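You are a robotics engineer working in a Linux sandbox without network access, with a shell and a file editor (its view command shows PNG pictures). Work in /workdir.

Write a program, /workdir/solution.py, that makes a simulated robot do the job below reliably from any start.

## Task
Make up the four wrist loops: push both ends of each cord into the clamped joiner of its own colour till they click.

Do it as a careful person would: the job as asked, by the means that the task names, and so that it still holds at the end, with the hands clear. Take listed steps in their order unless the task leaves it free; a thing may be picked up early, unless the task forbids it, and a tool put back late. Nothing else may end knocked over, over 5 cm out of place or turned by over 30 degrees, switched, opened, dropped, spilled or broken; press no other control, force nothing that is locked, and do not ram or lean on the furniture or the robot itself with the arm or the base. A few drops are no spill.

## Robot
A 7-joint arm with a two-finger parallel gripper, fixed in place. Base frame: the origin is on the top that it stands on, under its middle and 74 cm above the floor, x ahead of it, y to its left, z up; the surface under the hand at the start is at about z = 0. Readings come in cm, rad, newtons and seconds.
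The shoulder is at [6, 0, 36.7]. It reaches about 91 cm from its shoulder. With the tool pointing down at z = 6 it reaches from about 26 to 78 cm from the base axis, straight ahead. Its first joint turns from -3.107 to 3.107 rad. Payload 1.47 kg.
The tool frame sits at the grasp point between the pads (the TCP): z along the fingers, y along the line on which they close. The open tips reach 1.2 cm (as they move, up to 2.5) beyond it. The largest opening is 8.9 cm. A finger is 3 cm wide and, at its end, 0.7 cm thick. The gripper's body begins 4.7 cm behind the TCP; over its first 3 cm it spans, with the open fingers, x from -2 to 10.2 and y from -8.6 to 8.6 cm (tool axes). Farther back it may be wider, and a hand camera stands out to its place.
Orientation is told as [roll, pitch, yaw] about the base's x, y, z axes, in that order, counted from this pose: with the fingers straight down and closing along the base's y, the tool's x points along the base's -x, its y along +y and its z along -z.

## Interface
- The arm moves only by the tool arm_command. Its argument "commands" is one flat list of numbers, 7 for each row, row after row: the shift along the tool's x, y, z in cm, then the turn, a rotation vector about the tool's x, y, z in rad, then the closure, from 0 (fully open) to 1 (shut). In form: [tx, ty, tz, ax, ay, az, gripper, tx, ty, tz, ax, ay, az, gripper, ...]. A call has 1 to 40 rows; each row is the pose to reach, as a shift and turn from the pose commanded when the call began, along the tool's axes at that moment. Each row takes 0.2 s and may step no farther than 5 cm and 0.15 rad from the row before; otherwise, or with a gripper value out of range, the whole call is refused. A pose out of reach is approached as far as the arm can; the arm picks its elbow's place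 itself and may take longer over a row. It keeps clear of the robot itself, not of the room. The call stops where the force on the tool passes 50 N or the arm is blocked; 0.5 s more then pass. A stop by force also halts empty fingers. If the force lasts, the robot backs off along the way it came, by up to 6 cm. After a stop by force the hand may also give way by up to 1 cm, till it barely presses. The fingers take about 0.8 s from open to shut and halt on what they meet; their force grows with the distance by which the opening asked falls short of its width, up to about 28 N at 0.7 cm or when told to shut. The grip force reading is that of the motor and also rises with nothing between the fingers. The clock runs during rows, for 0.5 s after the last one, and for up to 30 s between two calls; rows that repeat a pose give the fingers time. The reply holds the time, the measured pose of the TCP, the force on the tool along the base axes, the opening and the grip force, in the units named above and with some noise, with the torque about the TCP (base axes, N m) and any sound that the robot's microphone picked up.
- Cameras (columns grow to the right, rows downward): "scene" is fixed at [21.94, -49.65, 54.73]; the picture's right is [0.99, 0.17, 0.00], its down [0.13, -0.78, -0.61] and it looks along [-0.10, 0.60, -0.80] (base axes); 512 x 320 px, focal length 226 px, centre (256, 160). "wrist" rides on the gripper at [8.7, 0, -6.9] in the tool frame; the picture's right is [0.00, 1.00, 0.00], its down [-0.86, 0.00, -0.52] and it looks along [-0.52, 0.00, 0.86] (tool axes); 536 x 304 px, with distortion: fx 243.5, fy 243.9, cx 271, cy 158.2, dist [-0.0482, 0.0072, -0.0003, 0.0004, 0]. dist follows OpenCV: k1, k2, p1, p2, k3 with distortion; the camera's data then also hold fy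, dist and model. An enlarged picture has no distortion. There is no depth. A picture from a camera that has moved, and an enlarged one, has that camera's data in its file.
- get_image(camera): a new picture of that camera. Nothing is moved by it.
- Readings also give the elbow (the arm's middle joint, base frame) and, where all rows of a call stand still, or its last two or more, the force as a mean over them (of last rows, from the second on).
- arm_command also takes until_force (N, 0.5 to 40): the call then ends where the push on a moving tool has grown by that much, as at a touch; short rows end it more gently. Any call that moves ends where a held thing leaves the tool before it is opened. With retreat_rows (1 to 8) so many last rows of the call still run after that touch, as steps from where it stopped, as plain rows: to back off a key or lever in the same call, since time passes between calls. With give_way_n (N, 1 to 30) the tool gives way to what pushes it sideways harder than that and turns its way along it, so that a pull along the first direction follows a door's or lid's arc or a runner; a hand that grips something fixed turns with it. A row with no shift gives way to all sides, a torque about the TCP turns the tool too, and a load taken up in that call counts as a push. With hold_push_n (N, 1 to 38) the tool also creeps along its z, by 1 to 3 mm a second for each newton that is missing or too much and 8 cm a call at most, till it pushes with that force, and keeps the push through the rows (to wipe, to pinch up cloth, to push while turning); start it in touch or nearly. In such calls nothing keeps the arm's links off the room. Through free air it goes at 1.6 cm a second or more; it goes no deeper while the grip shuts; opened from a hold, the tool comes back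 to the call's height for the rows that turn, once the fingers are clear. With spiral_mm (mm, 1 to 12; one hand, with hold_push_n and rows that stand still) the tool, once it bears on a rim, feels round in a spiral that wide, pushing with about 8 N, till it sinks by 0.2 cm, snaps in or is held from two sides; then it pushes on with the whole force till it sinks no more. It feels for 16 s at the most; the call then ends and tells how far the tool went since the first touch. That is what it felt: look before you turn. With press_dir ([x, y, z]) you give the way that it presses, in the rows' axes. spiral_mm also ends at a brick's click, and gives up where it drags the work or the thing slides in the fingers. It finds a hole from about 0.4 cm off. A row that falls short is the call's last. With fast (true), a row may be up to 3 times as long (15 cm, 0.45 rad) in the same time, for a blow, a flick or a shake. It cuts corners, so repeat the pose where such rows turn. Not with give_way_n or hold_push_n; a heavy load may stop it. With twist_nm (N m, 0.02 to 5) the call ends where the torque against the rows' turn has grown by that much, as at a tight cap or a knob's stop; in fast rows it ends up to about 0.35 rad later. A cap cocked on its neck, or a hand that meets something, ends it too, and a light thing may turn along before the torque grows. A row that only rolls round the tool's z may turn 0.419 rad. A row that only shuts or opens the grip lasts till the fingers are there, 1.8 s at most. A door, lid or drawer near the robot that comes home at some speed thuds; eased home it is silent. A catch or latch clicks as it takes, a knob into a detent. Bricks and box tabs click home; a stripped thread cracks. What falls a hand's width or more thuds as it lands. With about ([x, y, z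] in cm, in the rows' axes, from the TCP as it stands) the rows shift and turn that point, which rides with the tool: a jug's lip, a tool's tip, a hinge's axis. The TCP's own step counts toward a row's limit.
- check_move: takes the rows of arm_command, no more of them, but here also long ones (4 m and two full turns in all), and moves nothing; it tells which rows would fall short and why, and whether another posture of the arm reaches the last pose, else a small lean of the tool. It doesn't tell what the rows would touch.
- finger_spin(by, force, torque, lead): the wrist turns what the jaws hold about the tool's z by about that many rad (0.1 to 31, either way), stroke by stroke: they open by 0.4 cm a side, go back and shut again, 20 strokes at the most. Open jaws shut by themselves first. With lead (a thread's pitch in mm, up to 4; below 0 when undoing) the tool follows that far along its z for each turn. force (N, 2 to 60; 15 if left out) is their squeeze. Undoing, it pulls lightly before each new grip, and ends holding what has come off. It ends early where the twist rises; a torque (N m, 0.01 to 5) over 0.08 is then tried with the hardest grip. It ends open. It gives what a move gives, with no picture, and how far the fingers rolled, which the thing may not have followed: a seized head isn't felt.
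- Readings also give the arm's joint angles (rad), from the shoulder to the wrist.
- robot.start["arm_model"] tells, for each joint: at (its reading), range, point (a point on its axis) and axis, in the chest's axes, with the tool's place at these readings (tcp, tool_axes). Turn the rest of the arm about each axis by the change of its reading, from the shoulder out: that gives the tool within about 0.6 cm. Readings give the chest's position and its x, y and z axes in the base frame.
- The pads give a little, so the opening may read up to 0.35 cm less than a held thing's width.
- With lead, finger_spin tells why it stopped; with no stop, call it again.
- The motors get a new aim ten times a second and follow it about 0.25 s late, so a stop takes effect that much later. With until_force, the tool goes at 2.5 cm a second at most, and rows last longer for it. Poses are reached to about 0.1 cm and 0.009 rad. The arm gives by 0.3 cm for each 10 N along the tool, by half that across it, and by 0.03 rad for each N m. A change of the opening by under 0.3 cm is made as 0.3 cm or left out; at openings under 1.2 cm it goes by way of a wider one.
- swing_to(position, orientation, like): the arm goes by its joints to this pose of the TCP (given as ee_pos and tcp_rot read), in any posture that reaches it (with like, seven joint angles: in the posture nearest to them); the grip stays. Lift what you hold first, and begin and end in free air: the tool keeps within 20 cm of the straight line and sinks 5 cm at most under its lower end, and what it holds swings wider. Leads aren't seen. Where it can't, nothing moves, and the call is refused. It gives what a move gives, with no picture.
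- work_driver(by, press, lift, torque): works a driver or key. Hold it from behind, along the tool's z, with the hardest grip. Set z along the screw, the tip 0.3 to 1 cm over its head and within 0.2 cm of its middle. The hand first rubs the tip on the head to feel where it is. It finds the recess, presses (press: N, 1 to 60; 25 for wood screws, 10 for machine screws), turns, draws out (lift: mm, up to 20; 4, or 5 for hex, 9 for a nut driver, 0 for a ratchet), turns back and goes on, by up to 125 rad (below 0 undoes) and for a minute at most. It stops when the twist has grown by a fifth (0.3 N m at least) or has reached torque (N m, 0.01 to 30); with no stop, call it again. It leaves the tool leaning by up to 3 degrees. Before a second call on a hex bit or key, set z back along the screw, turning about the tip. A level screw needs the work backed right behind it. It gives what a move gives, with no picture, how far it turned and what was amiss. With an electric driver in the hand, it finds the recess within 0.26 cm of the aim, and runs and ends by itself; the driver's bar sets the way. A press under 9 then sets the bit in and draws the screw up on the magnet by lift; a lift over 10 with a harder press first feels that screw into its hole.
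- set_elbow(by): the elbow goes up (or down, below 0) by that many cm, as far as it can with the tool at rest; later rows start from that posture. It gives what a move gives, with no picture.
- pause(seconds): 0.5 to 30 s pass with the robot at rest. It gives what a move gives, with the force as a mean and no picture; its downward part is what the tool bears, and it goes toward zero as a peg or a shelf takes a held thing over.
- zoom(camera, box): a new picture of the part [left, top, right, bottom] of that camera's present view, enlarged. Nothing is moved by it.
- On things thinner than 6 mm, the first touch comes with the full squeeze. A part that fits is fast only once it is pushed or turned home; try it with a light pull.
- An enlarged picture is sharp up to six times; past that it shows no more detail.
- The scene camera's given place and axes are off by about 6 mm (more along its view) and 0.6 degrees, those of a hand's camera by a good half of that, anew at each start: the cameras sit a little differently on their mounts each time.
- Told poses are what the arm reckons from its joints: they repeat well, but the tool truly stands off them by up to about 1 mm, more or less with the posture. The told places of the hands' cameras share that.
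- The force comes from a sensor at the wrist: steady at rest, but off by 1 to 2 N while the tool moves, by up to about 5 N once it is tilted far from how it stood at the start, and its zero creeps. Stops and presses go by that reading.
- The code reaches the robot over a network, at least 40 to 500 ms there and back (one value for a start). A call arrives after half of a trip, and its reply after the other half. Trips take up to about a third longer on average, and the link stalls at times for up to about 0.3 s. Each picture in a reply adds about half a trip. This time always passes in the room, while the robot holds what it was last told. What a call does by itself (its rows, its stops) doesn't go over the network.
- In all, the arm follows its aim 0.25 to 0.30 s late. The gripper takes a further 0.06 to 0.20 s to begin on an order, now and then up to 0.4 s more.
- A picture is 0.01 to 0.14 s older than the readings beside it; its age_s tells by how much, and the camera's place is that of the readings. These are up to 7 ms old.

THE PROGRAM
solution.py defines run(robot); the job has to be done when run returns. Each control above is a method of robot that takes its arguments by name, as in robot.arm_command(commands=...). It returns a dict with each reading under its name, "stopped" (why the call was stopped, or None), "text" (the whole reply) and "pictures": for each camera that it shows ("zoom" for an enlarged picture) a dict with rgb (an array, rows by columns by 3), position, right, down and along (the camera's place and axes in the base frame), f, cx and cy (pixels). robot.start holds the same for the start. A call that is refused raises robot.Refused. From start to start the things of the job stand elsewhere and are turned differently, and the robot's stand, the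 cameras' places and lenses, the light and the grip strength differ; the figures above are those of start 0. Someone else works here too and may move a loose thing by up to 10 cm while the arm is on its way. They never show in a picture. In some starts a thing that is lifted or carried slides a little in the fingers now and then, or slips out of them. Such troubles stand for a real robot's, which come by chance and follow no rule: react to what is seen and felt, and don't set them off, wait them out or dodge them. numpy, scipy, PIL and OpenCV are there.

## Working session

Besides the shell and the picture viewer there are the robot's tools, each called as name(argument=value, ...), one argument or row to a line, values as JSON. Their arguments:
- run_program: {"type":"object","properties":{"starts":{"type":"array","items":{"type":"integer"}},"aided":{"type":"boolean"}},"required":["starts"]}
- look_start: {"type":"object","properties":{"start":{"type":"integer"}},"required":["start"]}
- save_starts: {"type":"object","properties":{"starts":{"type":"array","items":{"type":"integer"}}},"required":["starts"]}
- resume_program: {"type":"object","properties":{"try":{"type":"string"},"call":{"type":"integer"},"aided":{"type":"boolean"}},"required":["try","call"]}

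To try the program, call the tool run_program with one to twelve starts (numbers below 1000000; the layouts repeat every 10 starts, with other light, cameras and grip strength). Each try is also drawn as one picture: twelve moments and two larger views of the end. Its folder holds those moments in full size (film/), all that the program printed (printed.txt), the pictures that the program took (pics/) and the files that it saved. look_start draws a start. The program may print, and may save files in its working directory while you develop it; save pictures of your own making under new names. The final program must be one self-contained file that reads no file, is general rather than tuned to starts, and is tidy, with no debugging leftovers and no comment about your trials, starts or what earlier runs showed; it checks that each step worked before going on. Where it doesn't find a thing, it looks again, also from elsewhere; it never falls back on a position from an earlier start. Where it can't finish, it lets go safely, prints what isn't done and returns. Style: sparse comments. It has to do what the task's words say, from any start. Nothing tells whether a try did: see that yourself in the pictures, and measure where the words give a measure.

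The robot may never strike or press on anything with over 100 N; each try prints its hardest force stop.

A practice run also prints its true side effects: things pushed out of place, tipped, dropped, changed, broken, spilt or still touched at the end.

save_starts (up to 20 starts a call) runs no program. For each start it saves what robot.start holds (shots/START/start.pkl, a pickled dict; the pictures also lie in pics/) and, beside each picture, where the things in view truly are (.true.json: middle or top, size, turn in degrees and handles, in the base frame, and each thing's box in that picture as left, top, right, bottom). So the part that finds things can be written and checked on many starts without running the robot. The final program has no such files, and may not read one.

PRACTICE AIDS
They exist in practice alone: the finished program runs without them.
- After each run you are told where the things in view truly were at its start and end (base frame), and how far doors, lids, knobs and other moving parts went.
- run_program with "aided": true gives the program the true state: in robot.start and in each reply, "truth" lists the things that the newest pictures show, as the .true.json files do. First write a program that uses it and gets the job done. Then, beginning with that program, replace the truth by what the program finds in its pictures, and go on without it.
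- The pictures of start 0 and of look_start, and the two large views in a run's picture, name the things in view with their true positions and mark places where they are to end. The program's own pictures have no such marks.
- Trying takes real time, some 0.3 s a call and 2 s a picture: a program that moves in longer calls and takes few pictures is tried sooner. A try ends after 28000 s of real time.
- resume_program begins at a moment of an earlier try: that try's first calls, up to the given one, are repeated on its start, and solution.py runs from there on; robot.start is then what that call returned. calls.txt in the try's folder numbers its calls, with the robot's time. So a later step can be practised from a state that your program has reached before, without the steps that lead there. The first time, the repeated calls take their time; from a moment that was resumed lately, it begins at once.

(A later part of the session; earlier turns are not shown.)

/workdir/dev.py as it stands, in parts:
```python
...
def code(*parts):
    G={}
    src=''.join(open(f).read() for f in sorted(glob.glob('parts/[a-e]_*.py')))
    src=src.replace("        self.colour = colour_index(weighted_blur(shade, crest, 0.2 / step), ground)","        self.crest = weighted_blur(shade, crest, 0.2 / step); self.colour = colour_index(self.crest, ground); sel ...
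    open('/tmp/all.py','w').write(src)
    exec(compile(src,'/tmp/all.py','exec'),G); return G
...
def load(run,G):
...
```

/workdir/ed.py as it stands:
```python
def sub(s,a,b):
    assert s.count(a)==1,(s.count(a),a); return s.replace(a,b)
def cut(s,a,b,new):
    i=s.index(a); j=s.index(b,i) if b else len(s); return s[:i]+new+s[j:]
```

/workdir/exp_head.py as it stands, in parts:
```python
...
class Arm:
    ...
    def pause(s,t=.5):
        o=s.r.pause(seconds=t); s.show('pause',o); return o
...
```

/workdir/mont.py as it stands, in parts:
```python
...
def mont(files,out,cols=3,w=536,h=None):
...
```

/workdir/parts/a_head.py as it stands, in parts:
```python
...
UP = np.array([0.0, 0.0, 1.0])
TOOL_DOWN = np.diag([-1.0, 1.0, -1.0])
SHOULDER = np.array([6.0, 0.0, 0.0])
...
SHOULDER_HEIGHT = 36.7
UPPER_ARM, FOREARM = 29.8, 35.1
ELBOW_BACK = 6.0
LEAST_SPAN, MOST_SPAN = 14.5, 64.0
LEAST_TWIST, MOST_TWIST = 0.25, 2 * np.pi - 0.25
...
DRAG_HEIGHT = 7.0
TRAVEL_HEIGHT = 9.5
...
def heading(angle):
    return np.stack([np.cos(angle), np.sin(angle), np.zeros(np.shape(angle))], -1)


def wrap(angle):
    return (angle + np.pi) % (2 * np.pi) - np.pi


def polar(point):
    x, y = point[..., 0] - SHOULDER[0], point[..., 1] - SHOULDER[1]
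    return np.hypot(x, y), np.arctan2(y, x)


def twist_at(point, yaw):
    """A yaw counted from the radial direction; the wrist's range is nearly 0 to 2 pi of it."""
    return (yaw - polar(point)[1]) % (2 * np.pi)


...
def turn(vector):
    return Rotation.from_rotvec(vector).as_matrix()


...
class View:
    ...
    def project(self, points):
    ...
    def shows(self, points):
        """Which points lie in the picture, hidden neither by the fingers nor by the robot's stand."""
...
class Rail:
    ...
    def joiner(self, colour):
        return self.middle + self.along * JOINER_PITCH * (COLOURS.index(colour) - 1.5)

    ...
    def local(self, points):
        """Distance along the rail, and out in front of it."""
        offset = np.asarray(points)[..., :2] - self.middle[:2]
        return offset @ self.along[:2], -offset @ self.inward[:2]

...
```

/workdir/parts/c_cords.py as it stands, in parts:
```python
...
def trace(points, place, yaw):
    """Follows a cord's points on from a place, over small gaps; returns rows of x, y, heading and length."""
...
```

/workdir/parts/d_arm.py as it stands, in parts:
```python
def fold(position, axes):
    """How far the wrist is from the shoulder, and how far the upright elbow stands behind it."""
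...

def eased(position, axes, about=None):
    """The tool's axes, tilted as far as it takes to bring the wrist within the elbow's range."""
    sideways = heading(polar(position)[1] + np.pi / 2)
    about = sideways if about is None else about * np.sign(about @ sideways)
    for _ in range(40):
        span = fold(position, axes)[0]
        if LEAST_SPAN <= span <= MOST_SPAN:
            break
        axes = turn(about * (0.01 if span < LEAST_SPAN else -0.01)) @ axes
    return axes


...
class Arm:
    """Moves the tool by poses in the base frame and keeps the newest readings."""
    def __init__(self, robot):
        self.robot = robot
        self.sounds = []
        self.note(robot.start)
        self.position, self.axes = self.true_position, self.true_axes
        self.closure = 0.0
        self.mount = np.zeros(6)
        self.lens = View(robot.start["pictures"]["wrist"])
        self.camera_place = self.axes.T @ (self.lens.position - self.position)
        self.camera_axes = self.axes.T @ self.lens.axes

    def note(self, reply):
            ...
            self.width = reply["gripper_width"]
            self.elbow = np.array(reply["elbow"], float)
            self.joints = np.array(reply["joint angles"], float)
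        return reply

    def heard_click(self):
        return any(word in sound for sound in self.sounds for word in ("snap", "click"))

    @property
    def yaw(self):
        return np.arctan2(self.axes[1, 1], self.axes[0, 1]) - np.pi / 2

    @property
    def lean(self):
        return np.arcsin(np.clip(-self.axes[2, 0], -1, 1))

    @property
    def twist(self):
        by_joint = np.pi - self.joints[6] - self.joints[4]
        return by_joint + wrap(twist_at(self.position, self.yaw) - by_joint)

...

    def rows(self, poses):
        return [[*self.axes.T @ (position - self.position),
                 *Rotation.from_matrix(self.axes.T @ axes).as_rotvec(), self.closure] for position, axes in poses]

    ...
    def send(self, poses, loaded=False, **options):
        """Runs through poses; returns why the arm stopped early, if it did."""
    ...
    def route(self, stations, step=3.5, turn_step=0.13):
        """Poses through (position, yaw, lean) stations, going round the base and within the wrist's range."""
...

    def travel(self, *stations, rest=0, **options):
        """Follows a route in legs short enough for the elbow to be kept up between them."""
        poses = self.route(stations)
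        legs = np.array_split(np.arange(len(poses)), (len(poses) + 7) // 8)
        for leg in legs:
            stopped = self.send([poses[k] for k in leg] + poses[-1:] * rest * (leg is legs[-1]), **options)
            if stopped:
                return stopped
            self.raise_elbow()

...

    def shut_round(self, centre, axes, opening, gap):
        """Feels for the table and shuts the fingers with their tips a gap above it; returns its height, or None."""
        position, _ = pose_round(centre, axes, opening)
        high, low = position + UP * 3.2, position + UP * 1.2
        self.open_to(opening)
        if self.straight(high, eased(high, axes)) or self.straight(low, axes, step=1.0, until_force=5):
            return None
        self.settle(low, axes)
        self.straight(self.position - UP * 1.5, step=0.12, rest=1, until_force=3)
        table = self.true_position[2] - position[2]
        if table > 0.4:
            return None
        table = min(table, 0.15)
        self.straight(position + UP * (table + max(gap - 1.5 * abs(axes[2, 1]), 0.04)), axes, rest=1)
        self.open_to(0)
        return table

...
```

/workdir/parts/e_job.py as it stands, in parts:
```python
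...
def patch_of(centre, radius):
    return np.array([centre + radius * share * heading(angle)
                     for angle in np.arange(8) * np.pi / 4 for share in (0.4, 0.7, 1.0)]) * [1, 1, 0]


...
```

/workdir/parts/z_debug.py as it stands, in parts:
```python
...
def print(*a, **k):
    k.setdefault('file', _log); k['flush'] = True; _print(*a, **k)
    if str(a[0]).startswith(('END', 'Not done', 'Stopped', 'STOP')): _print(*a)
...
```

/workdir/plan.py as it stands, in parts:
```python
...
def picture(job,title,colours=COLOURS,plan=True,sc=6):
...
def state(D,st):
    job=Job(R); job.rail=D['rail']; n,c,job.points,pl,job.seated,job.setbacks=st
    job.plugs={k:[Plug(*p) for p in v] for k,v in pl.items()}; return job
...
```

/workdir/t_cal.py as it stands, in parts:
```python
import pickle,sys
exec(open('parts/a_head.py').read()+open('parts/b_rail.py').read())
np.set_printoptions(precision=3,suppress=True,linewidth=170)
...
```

View /workdir/pics/m.png

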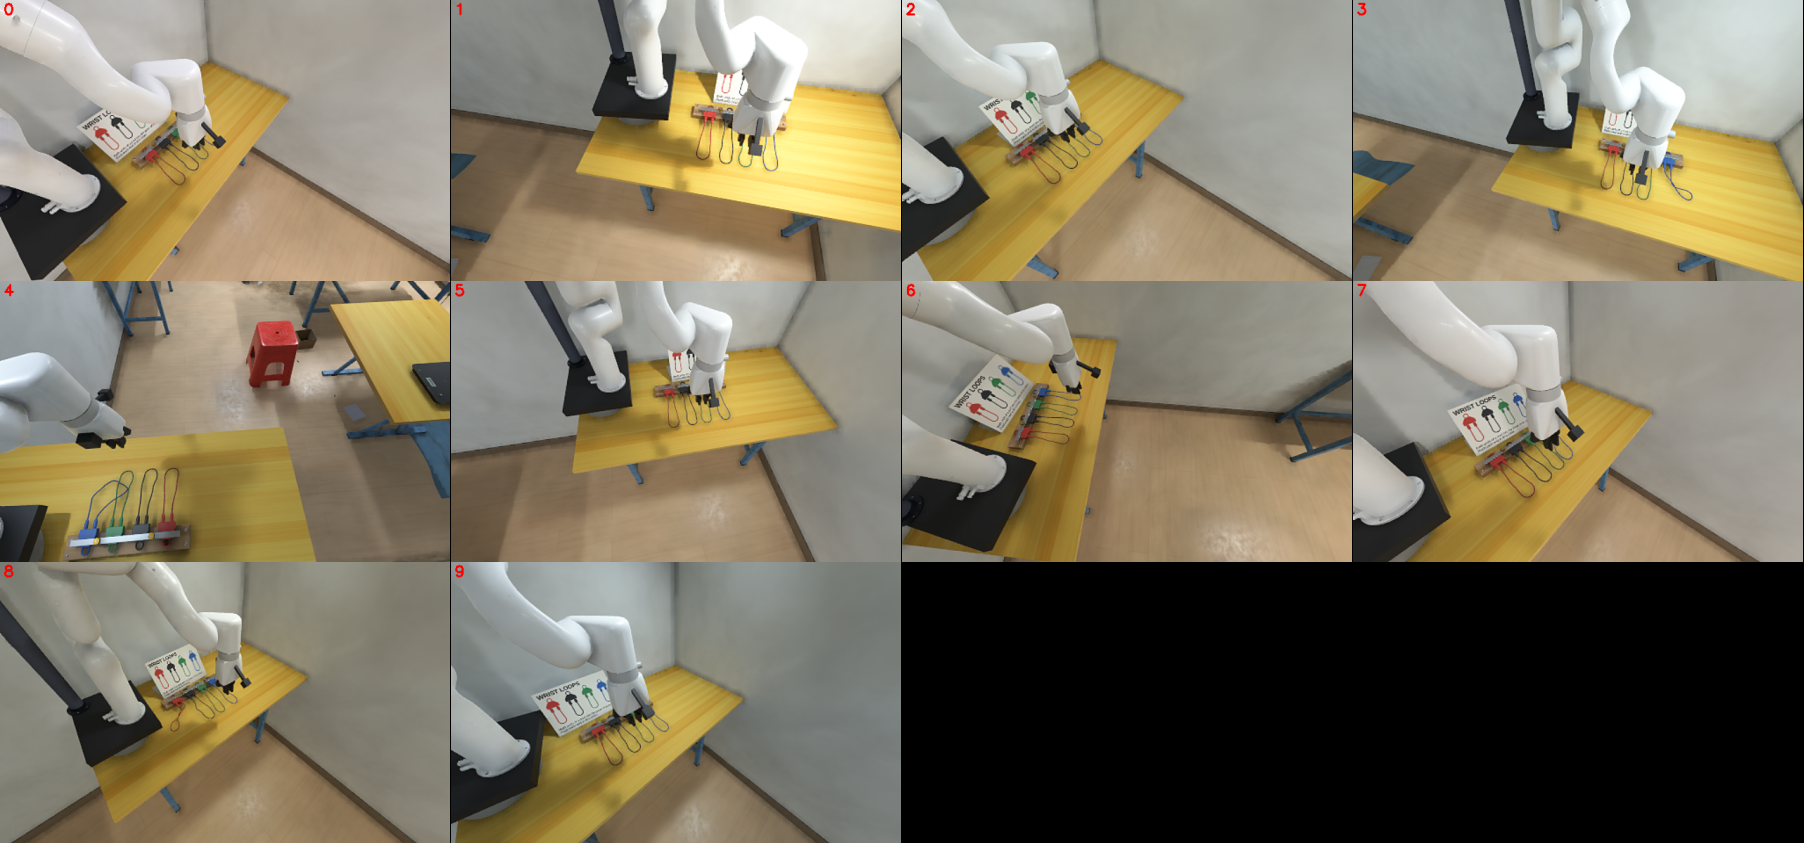

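```bash
cd /workdir && grep -E "^192 " runs/021_start46/trace.txt | cut -c150-; grep -h -o -E "stopped in row [0-9]+: [^;]{0,70}" runs/02[12]*/trace.txt | sed -E 's/row [0-9]+//; s/[0-9.]+/N/g' | sort | uniq -c; for k in 0 1 2 3 4 5 6 7 8 9; do sed -n 1p runs/021_start4$k/trace.txt | sed -E 's/ F \[[^]]*\]//' | cut -c1-150; done; python3 - <<'EOF'
import pickle,numpy as np
for k in range(10):
    s=pickle.load(open(f'shots/{k}/start.pkl','rb')); print(k,s['ee_pos'],s['tcp_rot'],np.round(s['joint angles'],1),s['elbow'])
EOF
cat > stuck.py <<'EOF'
# stuck.py run:state ... : first look picture of the find_again before that state + planner drawing
from plan import *
ims=[]
for a in sys.argv[1:]:
    run,n=a.split(':'); n=int(n); D=load(run,G); k=[s[0] for s in D['states']].index(n); st=D['states'][k]; job=state(D,st)
    prev=D['states'][k-1][0]; tgt=job.rail.joiner(st[1])-job.rail.inward*6; tgt[2]=0
    V=[(np.linalg.norm(v.position-tgt)-40*v.shows(patch_of(tgt,4)).mean(),m) for m,v in D['views'].items() if prev<m<=n and v.who[1]=='look_at']
    m=min(V)[1]; v=D['views'][m]; px=v.project(tgt); im=np.uint8(v.rgb)[...,::-1]; x,y=np.int32(np.clip(px,[100,75],[436,229])); im=cv2.resize(im[y-75:y+75,x-100:x+100],(400,300),interpolation=cv2.INTER_CUBIC)
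    cv2.putText(im,f'{run[-2:]}:{m}',(2,14),0,.5,(255,255,255),1); P=picture(job,f'{run[-2:]}:{n} {st[1]}',[st[1]],sc=10); c=int((job.rail.local(tgt)[0]+50)*10)
    ims.append(np.hstack([im,P[80:380,c-100:c+100]]))
mont(ims,'pics/m.png',3,600,300)
EOF
python3 stuck.py 022_start41:497 022_start41:580 022_start41:1056 022_start42:524 022_start42:892 022_start42:996 022_start43:281 022_start43:913 022_start44:118 022_start44:360 022_start44:704 022_start48:522 022_start48:611 022_start48:1038 022_start43:186 | cut -c1-60
```

```text
8] e [11.0, 18.0, 60.0]  stopped in row 1: the arm was blocked (upper arm on something outside); the commanded pose
      1 stopped in : the arm was blocked
      2 stopped in : the arm was blocked (arm near the robot's body)
      5 stopped in : the arm was blocked (upper arm on something outside)
    196 stopped in : the force on the tool changed by as much as was asked
1 2.5 travel<locate_rail<run [42.01, -18.08, 35.91] [0.0, 0.005, -0.689] w 8.88 0.0 q [1.06, -0.89, -1.12, 2.13, -0.78, 1.52, -2.26] e [-0.0, -21.0, 5
1 2.0 travel<locate_rail<run [43.79, -29.16, 27.57] [0.005, -0.002, -0.024] w 8.87 0.0 q [-0.24, 0.09, -0.43, 2.1, 0.05, 0.96, 2.47] e [13.0, -4.0, 65
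1 2.5 travel<locate_rail<run [44.67, -19.96, 34.76] [0.003, -0.002, 0.648] w 8.88 0.1 q [-0.97, -0.14, 0.47, 2.12, 0.07, 1.15, 1.96] e [8.0, 1.0, 66.0
1 2.3 travel<locate_rail<run [43.0, -17.78, 35.57] [0.0, 0.002, -0.595] w 8.88 0.0 q [1.06, -0.81, -1.15, 2.13, -0.73, 1.46, -2.38] e [0.0, -20.0, 58.
1 2.3 travel<locate_rail<run [26.03, -40.93, 27.13] [0.0, 0.0, -0.284] w 8.88 0.0 q [-0.86, 0.02, -0.26, 2.19, 0.0, 0.93, 2.31] e [9.0, -5.0, 66.0]  
1 2.4 travel<locate_rail<run [35.72, -23.2, 31.04] [-0.002, 0.002, 0.717] w 8.89 0.0 q [-1.07, -0.32, 0.38, 2.39, 0.13, 1.05, 1.65] e [6.0, 5.0, 66.0]
1 2.5 travel<locate_rail<run [43.22, -15.38, 28.01] [0.0, 0.0, -0.832] w 8.89 0.0 q [0.99, -0.61, -1.25, 2.32, -0.64, 1.13, -2.19] e [2.0, -16.0, 62.0
1 2.4 travel<locate_rail<run [48.67, -19.32, 26.02] [-0.002, 0.0, -0.7] w 8.88 0.0 q [1.35, -0.69, -1.59, 2.1, -0.76, 1.16, -2.31] e [7.0, -19.0, 59.0
1 2.4 travel<locate_rail<run [42.65, -17.03, 34.35] [0.0, 0.003, -0.656] w 8.88 0.0 q [1.06, -0.84, -1.15, 2.17, -0.76, 1.45, -2.29] e [0.0, -20.0, 58
1 2.1 travel<locate_rail<run [42.04, -11.71, 33.62] [0.0, -0.002, 0.487] w 8.88 0.0 q [-0.65, -0.33, 0.31, 2.33, 0.11, 1.13, 2.25] e [3.0, 4.0, 66.0] 
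0 [36.86, -24.35, 26.6] [0.0, -0.002, 0.0] [-0.8 -0.2  0.1  2.4  0.   0.9  2.4] [6.41, 0.51, 66.51]
1 [52.97, 6.62, 25.72] [0.0, 0.0, 0.0] [-1.2  0.7  1.5  2.1 -0.8  1.2 -2.4] [17.92, -15.6, 59.11]
2 [35.47, -37.47, 27.18] [-0.002, 0.0, 0.002] [-0.9  0.1 -0.   2.1  0.   0.9  2.2] [10.8, -5.91, 65.51]
3 [11.48, -33.74, 32.85] [0.0, 0.0, -0.002] [-1.5 -0.4  0.1  2.5  0.   1.1  1.7] [6.1, 7.69, 65.41]
4 [21.95, -47.63, 28.69] [0.002, 0.0, -0.002] [-1.2  0.1 -0.1  2.   0.   1.   1.9] [9.21, -8.9, 64.91]
5 [45.5, 8.51, 27.59] [0.0, 0.0, 0.0] [ 1.6 -0.5 -1.2  2.3 -0.6  1.1 -2.5] [10.7, -13.3, 62.9]
6 [23.92, -45.66, 30.9] [-0.002, 0.0, 0.002] [-1.2  0.1 -0.   2.   0.   1.1  1.9] [8.9, -7.21, 65.39]
7 [45.79, 6.68, 28.27] [0.0, 0.0, 0.001] [ 1.5 -0.6 -1.2  2.3 -0.6  1.1 -2.5] [10.29, -14.52, 62.31]
8 [39.56, -19.06, 28.1] [0.0, -0.002, -0.002] [-1.  -0.3  0.5  2.4  0.1  1.   2.5] [6.6, 3.73, 66.21]
9 [48.83, 21.51, 26.24] [0.0, 0.0, 0.0] [ 0.1  0.1  0.4  2.1 -0.1  0.9 -2.6] [14.01, 2.69, 65.3]
41:497 black black 0 0.0s []
41:580 black black 0 0.0s []
41:1056 black black 0 0.0s []
42:524 green green 0 0.0s []
43:281 blue blue 0 0.0s []
43:913 blue blue 0 0.0s []
44:118 blue blue 50 0.5s [(array([ 21.01, -26.25,   0.  ]), 
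44:360 red red 28 0.3s [(array([ 22.29, -50.05,   0.  ]), np
44:704 red red 0 0.0s []
48:522 black black 0 0.0s []
48:611 black black 0 0.0s []
48:1038 black black 2 0.0s [(array([ 30.96, -10.8 ,   0.  ])
```

View /workdir/pics/m.png

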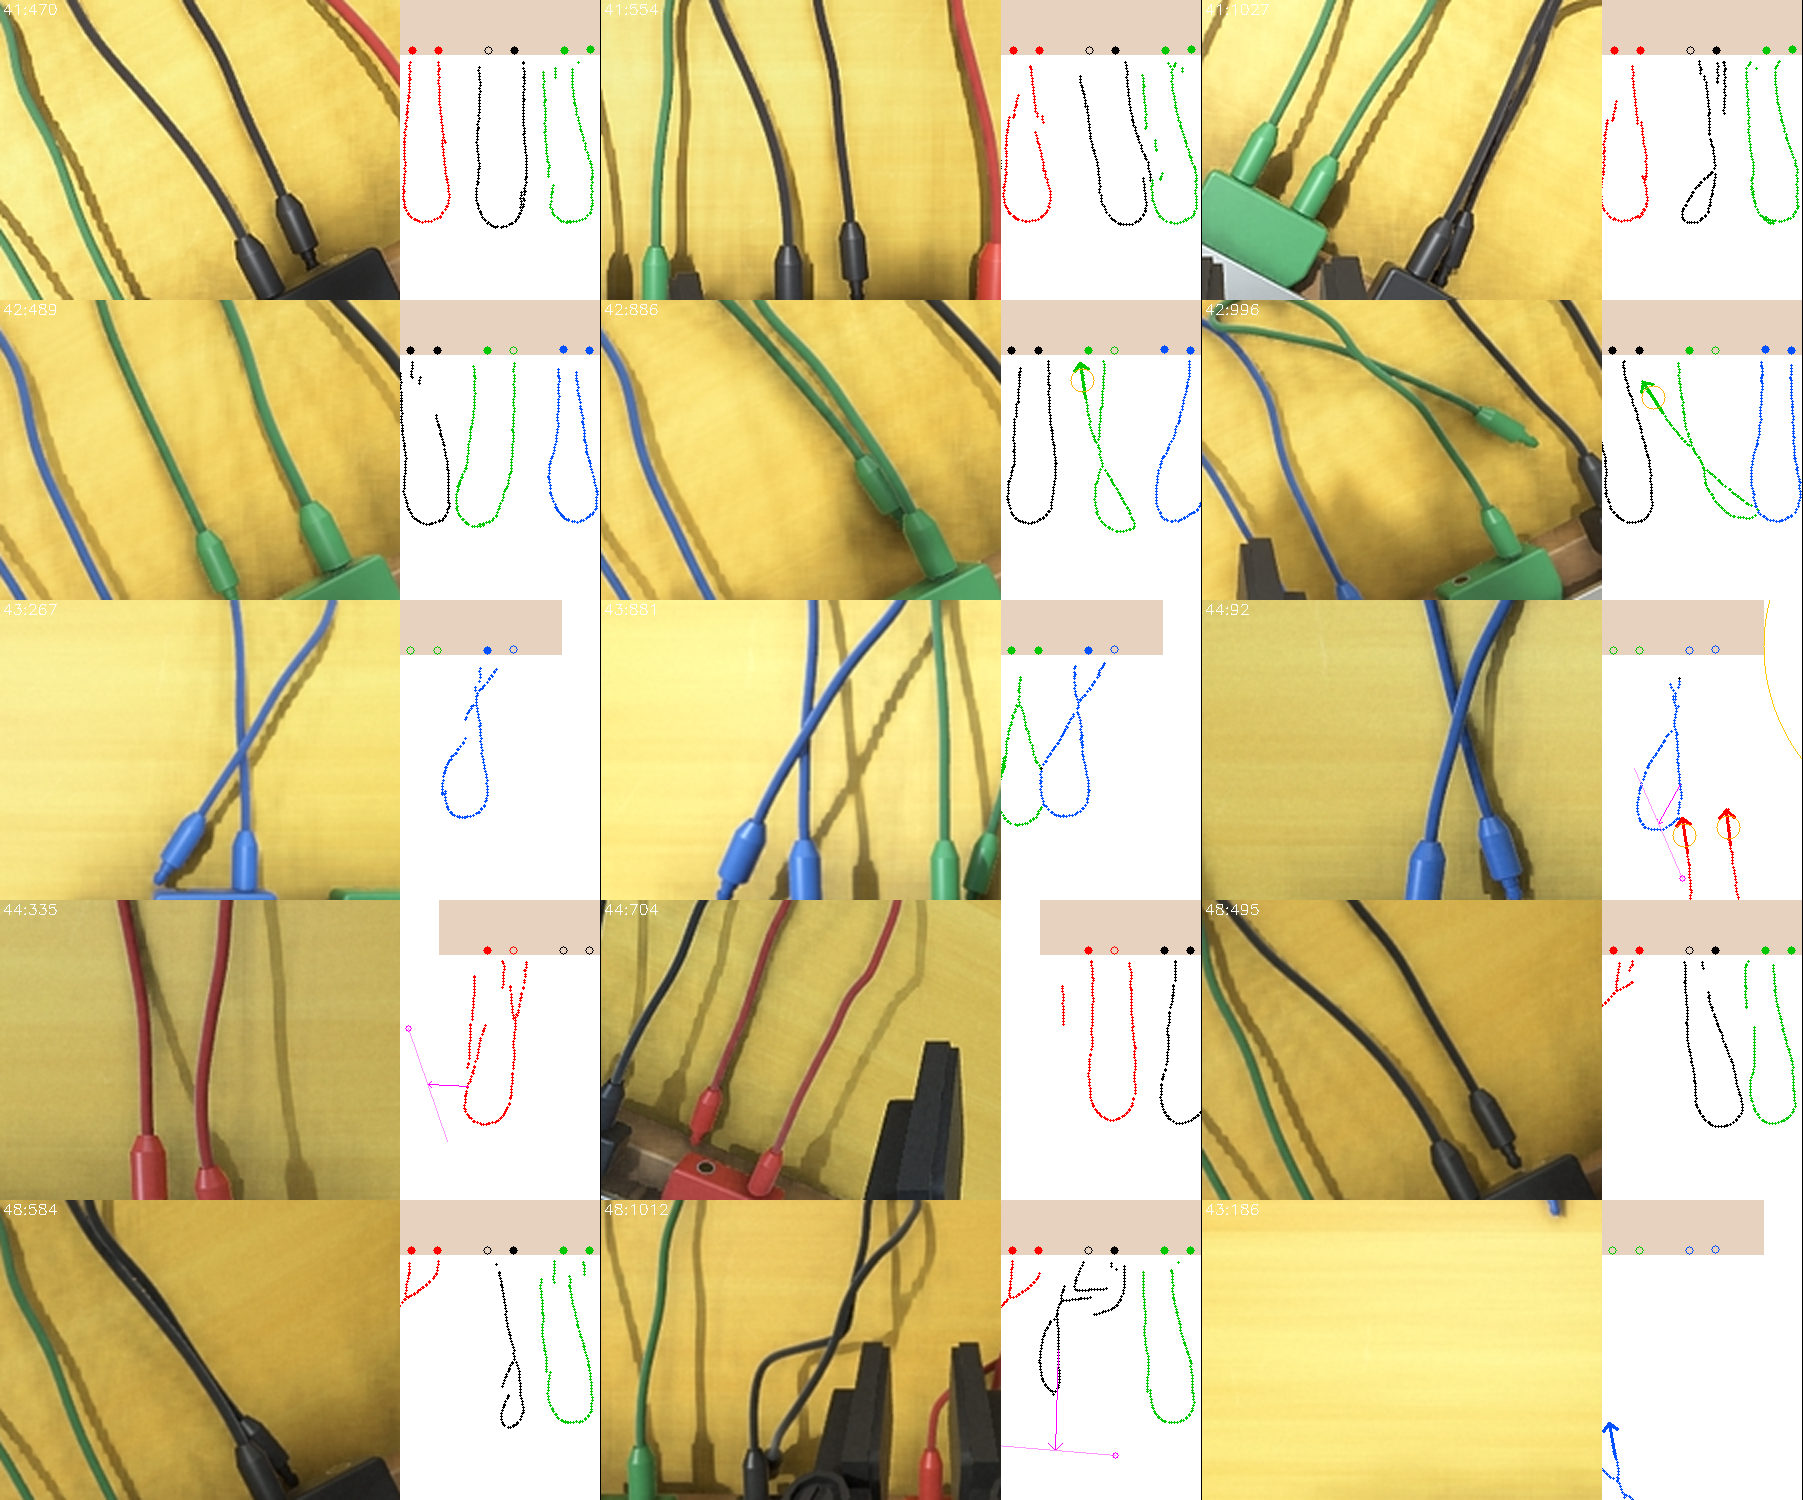

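```bash
cd /workdir && f(){ awk -v a=$2 -v b=$3 '$1>=a && $1<=b' runs/022_start$1/trace.txt | sed -E 's/ q \[[^]]*\] e \[[^]]*\]//; s/straight<//' | cut -c1-150; }; f 44 67 83; echo; f 44 312 325; echo; f 43 485 496; echo; f 41 70 88 | sed -n '1,6p;14,20p'
```

```text
67 102.6 line_up<g [10.61, -25.78, 5.2] [0.0, -0.002, -3.1] F [0.1, 0.2, 0.3] w 1.0 27.5  
68 105.3 _press<g [10.05, -25.9, 5.2] [0.0, 0.004, -3.093] F [5.09, 0.16, -0.53] w 1.0 28.0  
69 106.4 _press<g [10.05, -25.9, 5.2] [0.0, 0.004, -3.093] F [0.4, -0.4, 0.2] w 1.0 28.4  
70 108.1 open_to<rear_push<g [10.05, -25.9, 5.2] [0.0, 0.004, -3.093] F [0.14, -0.16, 0.13] w 1.6 0.1  
71 109.2 settle<rear_push [11.66, -25.73, 5.16] [0.0, 0.004, -3.093] F [0.1, 0.0, 0.4] w 1.6 0.1  
72 110.1 settle<rear_push [11.68, -25.86, 5.2] [-0.002, -0.005, -3.102] F [0.4, -0.1, 0.5] w 1.6 0.1  
73 111.0 settle<rear_push [11.7, -25.73, 5.22] [0.0, 0.004, -3.092] F [0.1, 0.1, 0.3] w 1.6 0.1  
74 112.4 open_to<rear_push<g [11.69, -25.74, 5.22] [0.0, 0.004, -3.092] F [0.08, 0.02, 0.28] w 0.96 27.9  
75 114.0 open_to<rear_push<g [11.69, -25.74, 5.21] [0.0, 0.004, -3.092] F [0.09, 0.05, 0.31] w 1.56 0.1  
76 115.0 settle<rear_push [12.13, -25.79, 5.08] [-0.002, -0.006, -3.103] F [0.0, -0.2, 0.0] w 1.56 0.1  
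77 116.0 settle<rear_push [12.04, -25.72, 5.16] [0.007, 0.003, -3.093] F [0.0, -0.1, 0.2] w 1.56 0.1  
78 117.7 settle<rear_push [12.04, -25.65, 5.17] [-0.002, 0.004, -3.093] F [0.3, 0.2, 0.2] w 1.56 0.0  
79 119.0 open_to<rear_push<g [12.05, -25.68, 5.21] [-0.002, 0.004, -3.093] F [0.28, 0.01, 0.31] w 0.0 22.7  
80 121.5 fit_end<work_on [16.49, -25.55, 5.18] [0.0, 0.004, -3.093] F [0.0, -0.4, 0.3] w 0.0 22.7  
81 123.2 set_down<fit_end [16.52, -25.45, 2.82] [-0.002, 0.004, -3.093] F [0.0, 0.1, 0.3] w 0.0 23.0  
82 124.5 open_to<set_down<fit_end [16.49, -25.43, 2.85] [0.0, 0.004, -3.098] F [0.09, 0.45, 1.16] w 2.2 0.1  
83 126.0 rise<set_down [16.45, -25.49, 9.48] [0.0, 0.004, -3.098] F [-0.1, -0.1, 0.0] w 2.2 0.0  

312 466.4 _press<g [10.98, -45.98, 5.16] [0.002, 0.005, -3.098] F [4.79, -0.71, 0.13] w 1.0 27.6  
313 467.6 _press<g [10.99, -45.99, 5.14] [0.002, 0.002, -3.102] F [1.0, -0.7, 0.2] w 1.0 28.0  
314 468.7 open_to<rear_push<g [10.99, -45.99, 5.13] [0.002, 0.002, -3.102] F [0.41, -0.4, 0.4] w 1.6 0.1  
315 469.6 settle<rear_push [12.56, -45.94, 5.2] [0.0, 0.002, -3.093] F [0.2, -0.5, 0.7] w 1.6 0.1  
316 470.9 open_to<rear_push<g [12.57, -45.95, 5.21] [0.002, 0.002, -3.093] F [0.15, -0.57, 0.53] w 1.0 27.8  
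317 472.0 open_to<rear_push<g [12.57, -45.94, 5.2] [0.002, 0.002, -3.093] F [0.16, -0.5, 0.55] w 1.6 0.1  
318 473.0 settle<rear_push [13.04, -45.95, 5.2] [-0.007, 0.002, -3.101] F [-0.1, -0.2, 0.4] w 1.6 0.0  
319 473.9 settle<rear_push [12.91, -45.97, 5.24] [0.002, 0.002, -3.092] F [0.1, -0.4, 0.1] w 1.6 0.1  
320 474.8 settle<rear_push [13.0, -45.96, 5.22] [0.0, -0.007, -3.101] F [0.2, -0.2, 0.3] w 1.6 0.1  
321 476.1 open_to<rear_push<g [13.02, -45.97, 5.23] [0.0, -0.007, -3.101] F [0.28, -0.24, 0.42] w 0.0 21.9  
322 478.7 fit_end<work_on [17.48, -45.76, 5.24] [0.0, -0.007, -3.101] F [-0.1, -0.4, 0.0] w 0.0 21.7  
323 480.3 set_down<fit_end [17.45, -45.79, 2.88] [0.002, -0.007, -3.101] F [-0.1, -0.4, 0.5] w 0.0 22.4  
324 481.6 open_to<set_down<fit_end [17.45, -45.79, 2.87] [0.002, -0.007, -3.101] F [-0.04, -0.39, 0.5] w 2.2 0.2  
325 483.1 rise<set_down [17.45, -45.79, 9.56] [0.002, -0.007, -3.101] F [0.2, -0.4, 0.0] w 2.2 0.0  

485 694.4 _press<g [39.88, -14.0, 5.24] [0.002, 0.005, 1.37] F [-1.44, -4.69, -0.33] w 0.99 28.0  
486 695.6 _press<g [39.88, -14.0, 5.24] [0.002, 0.005, 1.37] F [-0.2, -1.1, 0.0] w 0.99 28.1  
487 696.8 open_to<rear_push<g [39.88, -14.0, 5.24] [0.002, 0.005, 1.37] F [0.1, -0.48, -0.23] w 1.6 0.0  
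488 697.8 settle<rear_push [39.56, -15.62, 5.22] [0.002, 0.005, 1.37] F [0.3, -0.4, -0.4] w 1.6 0.1  
489 698.8 settle<rear_push [39.55, -15.6, 5.22] [-0.003, -0.005, 1.379] F [0.1, -0.4, -0.4] w 1.6 0.0  
490 699.8 settle<rear_push [39.54, -15.65, 5.22] [0.002, 0.007, 1.377] F [0.3, 0.4, 0.0] w 1.6 0.0  
491 701.0 open_to<rear_push<g [39.51, -15.62, 5.19] [0.002, 0.005, 1.379] F [0.03, -0.02, -0.23] w 0.0 21.8  
492 703.8 fit_end<work_on [38.55, -20.34, 5.17] [0.002, 0.005, 1.379] F [0.2, 0.0, -0.3] w 0.0 21.7  
493 705.5 set_down<fit_end [38.59, -20.41, 2.85] [0.002, 0.005, 1.379] F [0.3, -0.5, -0.2] w 0.0 22.2  
494 706.9 open_to<set_down<fit_end [38.56, -20.41, 2.9] [0.002, 0.005, 1.379] F [-0.24, -0.4, 0.69] w 2.2 0.0  
495 708.5 rise<set_down [38.54, -20.3, 9.43] [0.002, 0.005, 1.379] F [0.0, -0.2, -0.2] w 2.2 0.1  
496 check_move can_travel<way_to<go every row is in reach 

70 85.7 _press<g [27.39, -9.75, 5.17] [0.004, 0.008, 1.454] F [-1.63, -3.75, 1.65] w 1.0 28.0  
71 86.7 _press<g [27.39, -9.75, 5.16] [0.003, 0.007, 1.456] F [0.0, -0.2, 0.1] w 1.0 28.1  
72 87.8 open_to<rear_push<g [27.38, -9.74, 5.15] [0.002, 0.016, 1.456] F [-0.28, 0.08, 0.16] w 1.6 0.1  
73 88.6 settle<rear_push [27.22, -11.38, 5.17] [0.005, -0.002, 1.458] F [-0.1, 0.5, 0.2] w 1.6 0.1  
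74 89.4 settle<rear_push [27.26, -11.39, 5.05] [-0.003, -0.003, 1.466] F [-0.1, 0.3, 0.1] w 1.6 0.1  
75 90.3 settle<rear_push [27.23, -11.39, 5.12] [-0.002, -0.003, 1.464] F [-0.1, 0.2, 0.0] w 1.6 0.0  
83 99.1 press<_press [27.14, -11.7, 5.09] [-0.002, 0.0, 1.461] F [-0.23, -2.85, 0.15] w 0.32 26.0  
84 100.3 press<_press [27.2, -11.6, 5.11] [-0.003, 0.003, 1.461] F [-0.8, -5.44, 0.04] w 0.32 25.5  
85 101.5 press<_press [27.25, -11.54, 5.14] [-0.004, 0.006, 1.459] F [-1.3, -7.46, -0.07] w 0.32 25.8  
86 102.8 press<_press [27.19, -11.37, 5.14] [0.004, 0.005, 1.461] F [-1.0, -8.39, 0.25] w 0.32 26.1  
87 104.0 press<_press [27.27, -11.19, 5.15] [0.005, -0.005, 1.464] F [-1.28, -8.63, 0.08] w 0.32 25.6 snap 
88 105.0 press<_press [27.22, -11.19, 5.12] [0.005, -0.004, 1.464] F [-0.6, -0.8, 0.0] w 0.32 25.7  
```

```bash
cd /workdir && python3 - <<'EOF'
import re,glob,numpy as np
for f in sorted(glob.glob('runs/01[89]*/trace.txt')+glob.glob('runs/021*/trace.txt')):
    pk=[];cur=[]
    for l in open(f):
        m=re.match(r'(\d+) [\d.]+ straight<press\S* \[.*?\] \[.*?\] F \[(.*?)\] w (\S+) (\S+)',l)
        if m: cur.append(np.hypot(*eval(m[2])[:2])); g=m[4]
        elif cur: pk.append(round(max(cur))); cur=[]
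    print(f[5:16],g,pk,end=' | ')
EOF
echo; grep -l "rear_push.*False" runs/01[89]*/printed.txt; f=$(grep -l "rear_push.*False" runs/01[89]*/printed.txt | head -1); awk '$1>=165 && $1<=204' $(dirname $f)/trace.txt | sed -E 's/straight<//; s/ e \[[^]]*\]//' | cut -c1-160 | awk 'NR%3==1 || NR>33'
```

```text
018_start30 27.6 [20, 17, 12, 9, 20, 19] | 018_start31 27.1 [12, 12, 17, 9, 19, 17, 9] | 018_start32 28.0 [18, 12, 13, 18, 11] | 018_start34 28.0 [8, 14, 22, 21] | 018_start35 27.9 [11, 11, 22, 24, 9, 23] | 018_start36 28.3 [14, 10, 6, 12, 17, 18, 10] | 018_start37 28.1 [12, 12] | 018_start38 28.2 [11, 15, 19, 12, 9, 10, 20, 25] | 018_start39 28.0 [12] | 019_start30 28.0 [] | 019_start34 28.0 [] | 019_start37 28.0 [] | 019_start39 28.0 [] | 021_start40 27.6 [18, 18, 12, 17, 13, 14, 17, 13] | 021_start41 28.3 [8, 8, 15, 15, 22, 12, 17, 21] | 021_start42 27.7 [14, 14, 9, 15, 13, 8, 11, 9] | 021_start43 28.3 [16, 18, 9, 14, 20, 8, 20, 10] | 021_start44 27.7 [16, 8, 16, 17, 8, 11, 10, 8] | 021_start45 28.0 [21, 14, 21, 21, 10, 20, 17, 13] | 021_start46 27.7 [21, 21, 16, 10, 14, 14, 16, 20] | 021_start47 25.5 [19, 16, 12, 18, 19, 8, 17, 21] | 021_start48 27.6 [17, 13, 13, 19, 19, 17, 14, 20] | 021_start49 28.0 [16, 22, 8, 15, 11, 17, 20, 21] | 
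runs/018_start36/printed.txt
165 zoom close_up<line_up<g 5.87 times; it has an f, cx and cy of its own 
168 220.5 press<g [24.44, -3.98, 5.1] [-0.002, -0.006, 1.716] F [0.21, 0.32, -0.04] w 0.99 28.1 q [-0.45, 0.16, 0.31, 3.16, 0.24, -0.18, 1.04]  
171 224.1 press<g [24.35, -3.47, 5.16] [-0.002, -0.002, 1.721] F [0.91, -3.31, 0.08] w 0.99 27.8 q [-0.42, 0.16, 0.32, 3.17, 0.27, -0.18, 1.06]  
174 227.7 press<g [24.35, -3.38, 5.17] [0.005, 0.002, 1.717] F [1.39, -5.33, -1.41] w 0.99 27.6 q [-0.39, 0.15, 0.31, 3.16, 0.3, -0.17, 1.05]  
177 231.3 press<g [24.35, -3.38, 5.17] [0.005, 0.002, 1.717] F [1.36, -5.18, -1.38] w 0.99 28.2 q [-0.39, 0.15, 0.31, 3.16, 0.3, -0.17, 1.05]  
180 234.9 press<g [24.35, -3.37, 5.17] [0.005, 0.002, 1.717] F [1.36, -5.04, -1.32] w 0.99 27.9 q [-0.39, 0.15, 0.31, 3.16, 0.3, -0.17, 1.05]  
183 238.5 press<g [24.35, -3.37, 5.17] [0.005, 0.002, 1.717] F [1.29, -4.92, -1.25] w 0.99 28.2 q [-0.39, 0.15, 0.31, 3.16, 0.29, -0.17, 1.05]  
186 242.1 press<g [24.35, -3.37, 5.17] [0.005, 0.002, 1.717] F [1.29, -4.79, -1.26] w 0.99 27.7 q [-0.39, 0.15, 0.31, 3.16, 0.29, -0.17, 1.05]  
189 245.8 press<g [24.35, -3.37, 5.17] [0.005, 0.0, 1.717] F [1.3, -4.75, -1.24] w 0.99 27.1 q [-0.39, 0.15, 0.31, 3.16, 0.29, -0.17, 1.05]  
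192 249.3 press<g [24.35, -3.36, 5.17] [0.005, 0.0, 1.717] F [1.31, -4.69, -1.16] w 0.99 27.9 q [-0.39, 0.15, 0.31, 3.16, 0.29, -0.17, 1.05]  
195 252.9 press<g [24.35, -3.36, 5.17] [0.005, 0.0, 1.719] F [1.32, -4.56, -1.21] w 0.99 27.9 q [-0.39, 0.15, 0.31, 3.16, 0.29, -0.17, 1.05]  
198 256.6 press<g [24.65, -7.81, 5.77] [0.092, 0.023, 1.655] F [0.4, 0.2, -0.1] w 0.99 27.9 q [0.41, 0.13, -0.56, 3.07, 0.47, 0.06, 0.87]  
199 257.6 open_to<rear_push<g [24.65, -7.82, 5.77] [0.092, 0.023, 1.655] F [0.45, 0.28, -0.08] w 1.61 0.1 q [0.41, 0.13, -0.56, 3.07, 0.47, 0.06, 0.87]  
200 259.3 settle<rear_push [24.57, -5.2, 5.09] [-0.004, 0.003, 1.719] F [0.5, 0.0, 0.0] w 1.61 0.1 q [0.9, 0.29, -0.71, 2.95, 1.74, 0.19, -0.12]  
201 260.1 settle<rear_push [24.58, -5.21, 5.05] [0.007, -0.002, 1.721] F [0.4, -0.4, 0.3] w 1.61 0.0 q [0.89, 0.29, -0.71, 2.95, 1.69, 0.19, -0.07]  
202 260.9 settle<rear_push [24.65, -5.23, 5.18] [-0.002, 0.002, 1.719] F [0.4, -0.2, 0.0] w 1.61 0.1 q [0.9, 0.28, -0.71, 2.95, 1.72, 0.18, -0.1]  
203 261.9 open_to<rear_push<g [24.65, -5.23, 5.18] [-0.002, 0.002, 1.719] F [0.3, -0.18, 0.09] w 0.0 22.0 q [0.89, 0.29, -0.71, 2.95, 1.72, 0.18, -0.1]  
204 264.5 fit_end<work_on [25.39, -9.96, 5.13] [-0.002, 0.002, 1.719] F [0.3, 0.2, 0.0] w 0.0 22.5 q [0.76, 0.35, -0.82, 2.9, 1.6, 0.25, -0.2]  
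```

```bash
cd /workdir && grep -h -o -E "\(row [0-9]+: [^;]{0,60}" runs/02[12]*/trace.txt | sed -E 's/row [0-9]+//' | sort | uniq -c | sort -rn | head; cat > /tmp/e3.py <<'EOF'
import sys; sys.path.insert(0,'/workdir')
from ed import *
p='parts/d_arm.py'; s=open(p).read()
s=sub(s,"""def eased(position""",'''def yaw_of(axes):
    return np.arctan2(-axes[0, 1], axes[1, 1])


def eased(position''')
s=sub(s,"""        self.mount = np.zeros(6)
""","""        self.model = {key: np.array(value, float) for key, value in robot.start["arm_model"].items()}
        self.mount = np.zeros(6)
""")
s=cut(s,"    @property\n    def yaw(self):","    @property\n    def lean","")
s=sub(s,"wrap(twist_at(self.position, self.yaw) - by_joint)","wrap(twist_at(self.position, yaw_of(self.axes)) - by_joint)")
s=cut(s,"    @property\n    def strain","    def rows(",'''    def pose_at(self, joints):
        model = self.model
        position, axes = model["tcp"], model["tool_axes"].T
        for spin, point in zip(turn(model["axis"] * (joints - model["at"])[:, None])[::-1], model["point"][::-1]):
            position, axes = point + spin @ (position - point), spin @ axes
        return position + UP * SHOULDER_HEIGHT, axes

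    def posture(self, position, axes):
        """Joint angles for a pose that keep the arm in its upright plane, and so the elbow off the walls."""
        def misses(joints):
            place, frame = self.pose_at(joints)
            return [*(place - position), *30 * Rotation.from_matrix(frame @ axes.T).as_rotvec(), *joints[[2, 4]] * [1, 0.3]]

        span, back = fold(position, axes)
        shoulder = np.arcsin(-back / UPPER_ARM) - 0.177
        elbow = 3.54 - np.arccos(max((UPPER_ARM ** 2 + FOREARM ** 2 - span ** 2) / (2 * UPPER_ARM * FOREARM), -1))
        guess = [polar(position)[1], shoulder, 0.0, elbow, 0.0, np.pi - shoulder - elbow,
                 np.pi - twist_at(position, yaw_of(axes))]
        bounds = self.model["range"].T + [[0.06], [-0.06]]
        return least_squares(misses, np.clip(guess, *bounds), bounds=bounds, ftol=1e-4).x

''')
s=cut(s,"    def travel(self","    def shut_round",'''    def legs(self, stations, length):
        poses = self.route(stations)
        return [[poses[k] for k in leg] for leg in np.array_split(range(len(poses)), -(-len(poses) // length))]

    def swing(self, position, axes):
        """Goes to a pose by the joints, into the upright posture; needs free air. Returns whether it got there."""
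        angles = Rotation.from_matrix(axes @ TOOL_DOWN).as_euler("xyz")
        try:
            self.note(self.robot.swing_to(position=position.tolist(), orientation=angles.tolist(),
                                          like=self.posture(position, axes).tolist()))
        except self.robot.Refused:
            return False
        self.position, self.axes = self.true_position, self.true_axes
        return np.linalg.norm(self.position - position) < 1

    def travel(self, *stations):
        """Follows a route with the empty hand; returns whether it arrived."""
        if not all(self.swing(*leg[-1]) for leg in self.legs(stations, 6)):
            return False
        self.note(self.robot.pause(seconds=0.5))
        return True

    def glide(self, *stations, **options):
        """Follows a route exactly, righting the arm on the way; returns why it stopped early, if it did."""
        for leg in self.legs(stations, 6):
            if 0.35 < abs(self.joints[2]) < 1 and self.position[2] > DRAG_HEIGHT - 0.5:
                self.swing(self.position, self.axes)
            elif abs((self.elbow - SHOULDER) @ heading(polar(self.position)[1] + np.pi / 2)) > 10:
                self.note(self.robot.set_elbow(by=15))
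            stopped = self.send(leg, **options)
            if stopped:
                return stopped

    def can_reach(self, position, axes):
        reply = self.note(self.robot.check_move(commands=self.rows([(position, axes)])[0]))
        return "fall short" not in reply["text"]

    def rise(self, height=TRAVEL_HEIGHT, **options):
        places = [self.position * [1, 1, 0] + UP * z for z in np.arange(height, self.position[2] + 0.3, -1.2)[::-1]]
        return self.send([(place, eased(place, self.axes)) for place in places], **options)

''')
open(p,'w').write(s)
p='parts/a_head.py'; s=open(p).read()
s=sub(s,"LEAST_SPAN, MOST_SPAN = 14.5,","LEAST_SPAN, MOST_SPAN = 15.2,")
open(p,'w').write(s)
EOF
python3 /tmp/e3.py; cat > ik.py <<'EOF'
from dev import *
import re
G=code(); globals().update(G)
class R: start=pickle.load(open('shots/0/start.pkl','rb'))
arm=Arm(R)
def rd(run):
    T=[]
    for l in open(f'runs/{run}/trace.txt'):
        m=re.match(r'(\d+) [\d.]+ (\S+) \[(.*?)\] \[(.*?)\].* q \[(.*?)\] e \[(.*?)\]',l)
        if m: T.append((int(m[1]),m[2],np.array(eval(m[3])),Rotation.from_euler('xyz',eval(m[4])).as_matrix()@TOOL_DOWN,np.array(eval(m[5])),np.array(eval(m[6]))))
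    return T
def elbow(q):
    m=arm.model; p=m['point'][3]
    for spin,pt in zip(turn(m['axis']*(q-m['at'])[:,None])[2::-1],m['point'][2::-1]): p=pt+spin@(p-pt)
    return p+UP*36.7
if __name__=='__main__':
    T=rd('021_start46')
    for n,w,p,A,q,e in T:
        if n in (160,171,175,191,196):
            t=time.time(); print(n,p,arm.pose_at(q)[0],q,arm.posture(p,A),fold(p,A),time.time()-t,e,elbow(q))
    n,w,p,A,q,e=[t for t in T if t[0]==191][0]
    for ls in (14.5,15.2):
        G['LEAST_SPAN']=ls
        for z in (5.14,6.5,8,9.5):
            P=p*[1,1,0]+UP*z; B=eased(P,A); print(ls,z,fold(P,A)[0],fold(P,B)[0],B[2],arm.posture(P,B))
EOF
python3 ik.py
```

```text
    111 (: joint 7 at its end (1 is at the shoulder)
     22 (: joint 2, 7 at its end (1 is at the shoulder)
      7 (: the arm would meet the robot's body
      2 (: joint 6, 7 at its end (1 is at the shoulder)
160 [57.25  5.8   5.66] [57.23  6.14  5.63] [ 0.13  0.63 -0.01  2.04  0.01  0.47  1.46] [ 0.11  0.63 -0.    2.04 -0.01  0.47  1.48] (np.float64(44.42182286010685), np.float64(-21.503971343836305)) 0.006890773773193359 [27.  3. 57.] [27.33  2.74 57.29]
171 [25.23 -8.97  5.22] [25.25 -9.03  5.26] [-0.53  0.16  0.18  3.09  0.27 -0.11  0.8 ] [-0.44  0.16  0.    3.09 -0.   -0.11  0.98] (np.float64(15.274937228242562), np.float64(-9.883809529366557)) 0.006326198577880859 [15. -4. 65.] [14.9  -4.13 64.8 ]
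175 [24.62 -4.22  5.18] [24.64 -4.31  5.23] [ 0.04  0.13 -0.06  3.09  0.51 -0.    0.9 ] [ 0.01  0.13 -0.07  3.1   0.37 -0.01  0.99] (np.float64(15.057053243352986), np.float64(-10.076738612046)) 0.008612394332885742 [15.  0. 65.] [15.    0.04 65.07]
191 [24.47 -2.82  5.14] [24.46 -2.74  5.17] [ 0.07  0.13 -0.    3.1   0.54 -0.01  0.95] [ 0.07  0.13  0.    3.1   0.55 -0.02  0.94] (np.float64(14.658526155140278), np.float64(-10.064520763715702)) 0.009056329727172852 [15.  1. 65.] [14.98  0.63 65.07]
196 [ 42.58 -20.74  20.08] [ 42.56 -20.44  19.97] [ 1.91 -0.05 -2.42  2.4  -0.05  0.71  1.32] [-0.52  0.04 -0.    2.4  -0.    0.71  1.29] (np.float64(35.37184190361036), np.float64(-6.3400070422405586)) 0.004697322845458984 [11. -4. 66.] [11.07 -3.94 65.77]
14.5 5.14 14.658526155140278 14.658526155140278 [ 0.    0.08 -1.  ] [ 0.07  0.13  0.    3.1   0.55 -0.02  0.94]
14.5 6.5 14.06621430769435 14.53503622380703 [-0.   0.1 -1. ] [ 0.6   0.08 -0.54  3.1   0.51  0.08  0.96]
14.5 8 13.541895704126564 14.508496536260814 [-0.01  0.12 -0.99] [-0.04 -0.08 -0.14  3.1  -0.17  0.26  1.4 ]
14.5 9.5 13.168427908178627 14.64334167910031 [-0.02  0.13 -0.99] [-0.06 -0.19 -0.11  3.1  -0.13  0.38  1.38]
15.2 5.14 14.658526155140278 15.342089708644568 [-0.01  0.11 -0.99] [ 0.11  0.12 -0.16  3.1   0.21  0.03  1.16]
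15.2 6.5 14.06621430769435 15.246433214031516 [-0.01  0.13 -0.99] [-0.19  0.01  0.    3.1  -0.2   0.16  1.42]
15.2 8 13.541895704126564 15.239646723244782 [-0.02  0.14 -0.99] [-0.15 -0.1  -0.01  3.1  -0.09  0.28  1.35]
15.2 9.5 13.168427908178627 15.383266831986562 [-0.03  0.16 -0.99] [-0.14 -0.2   0.    3.09 -0.06  0.41  1.33]
```

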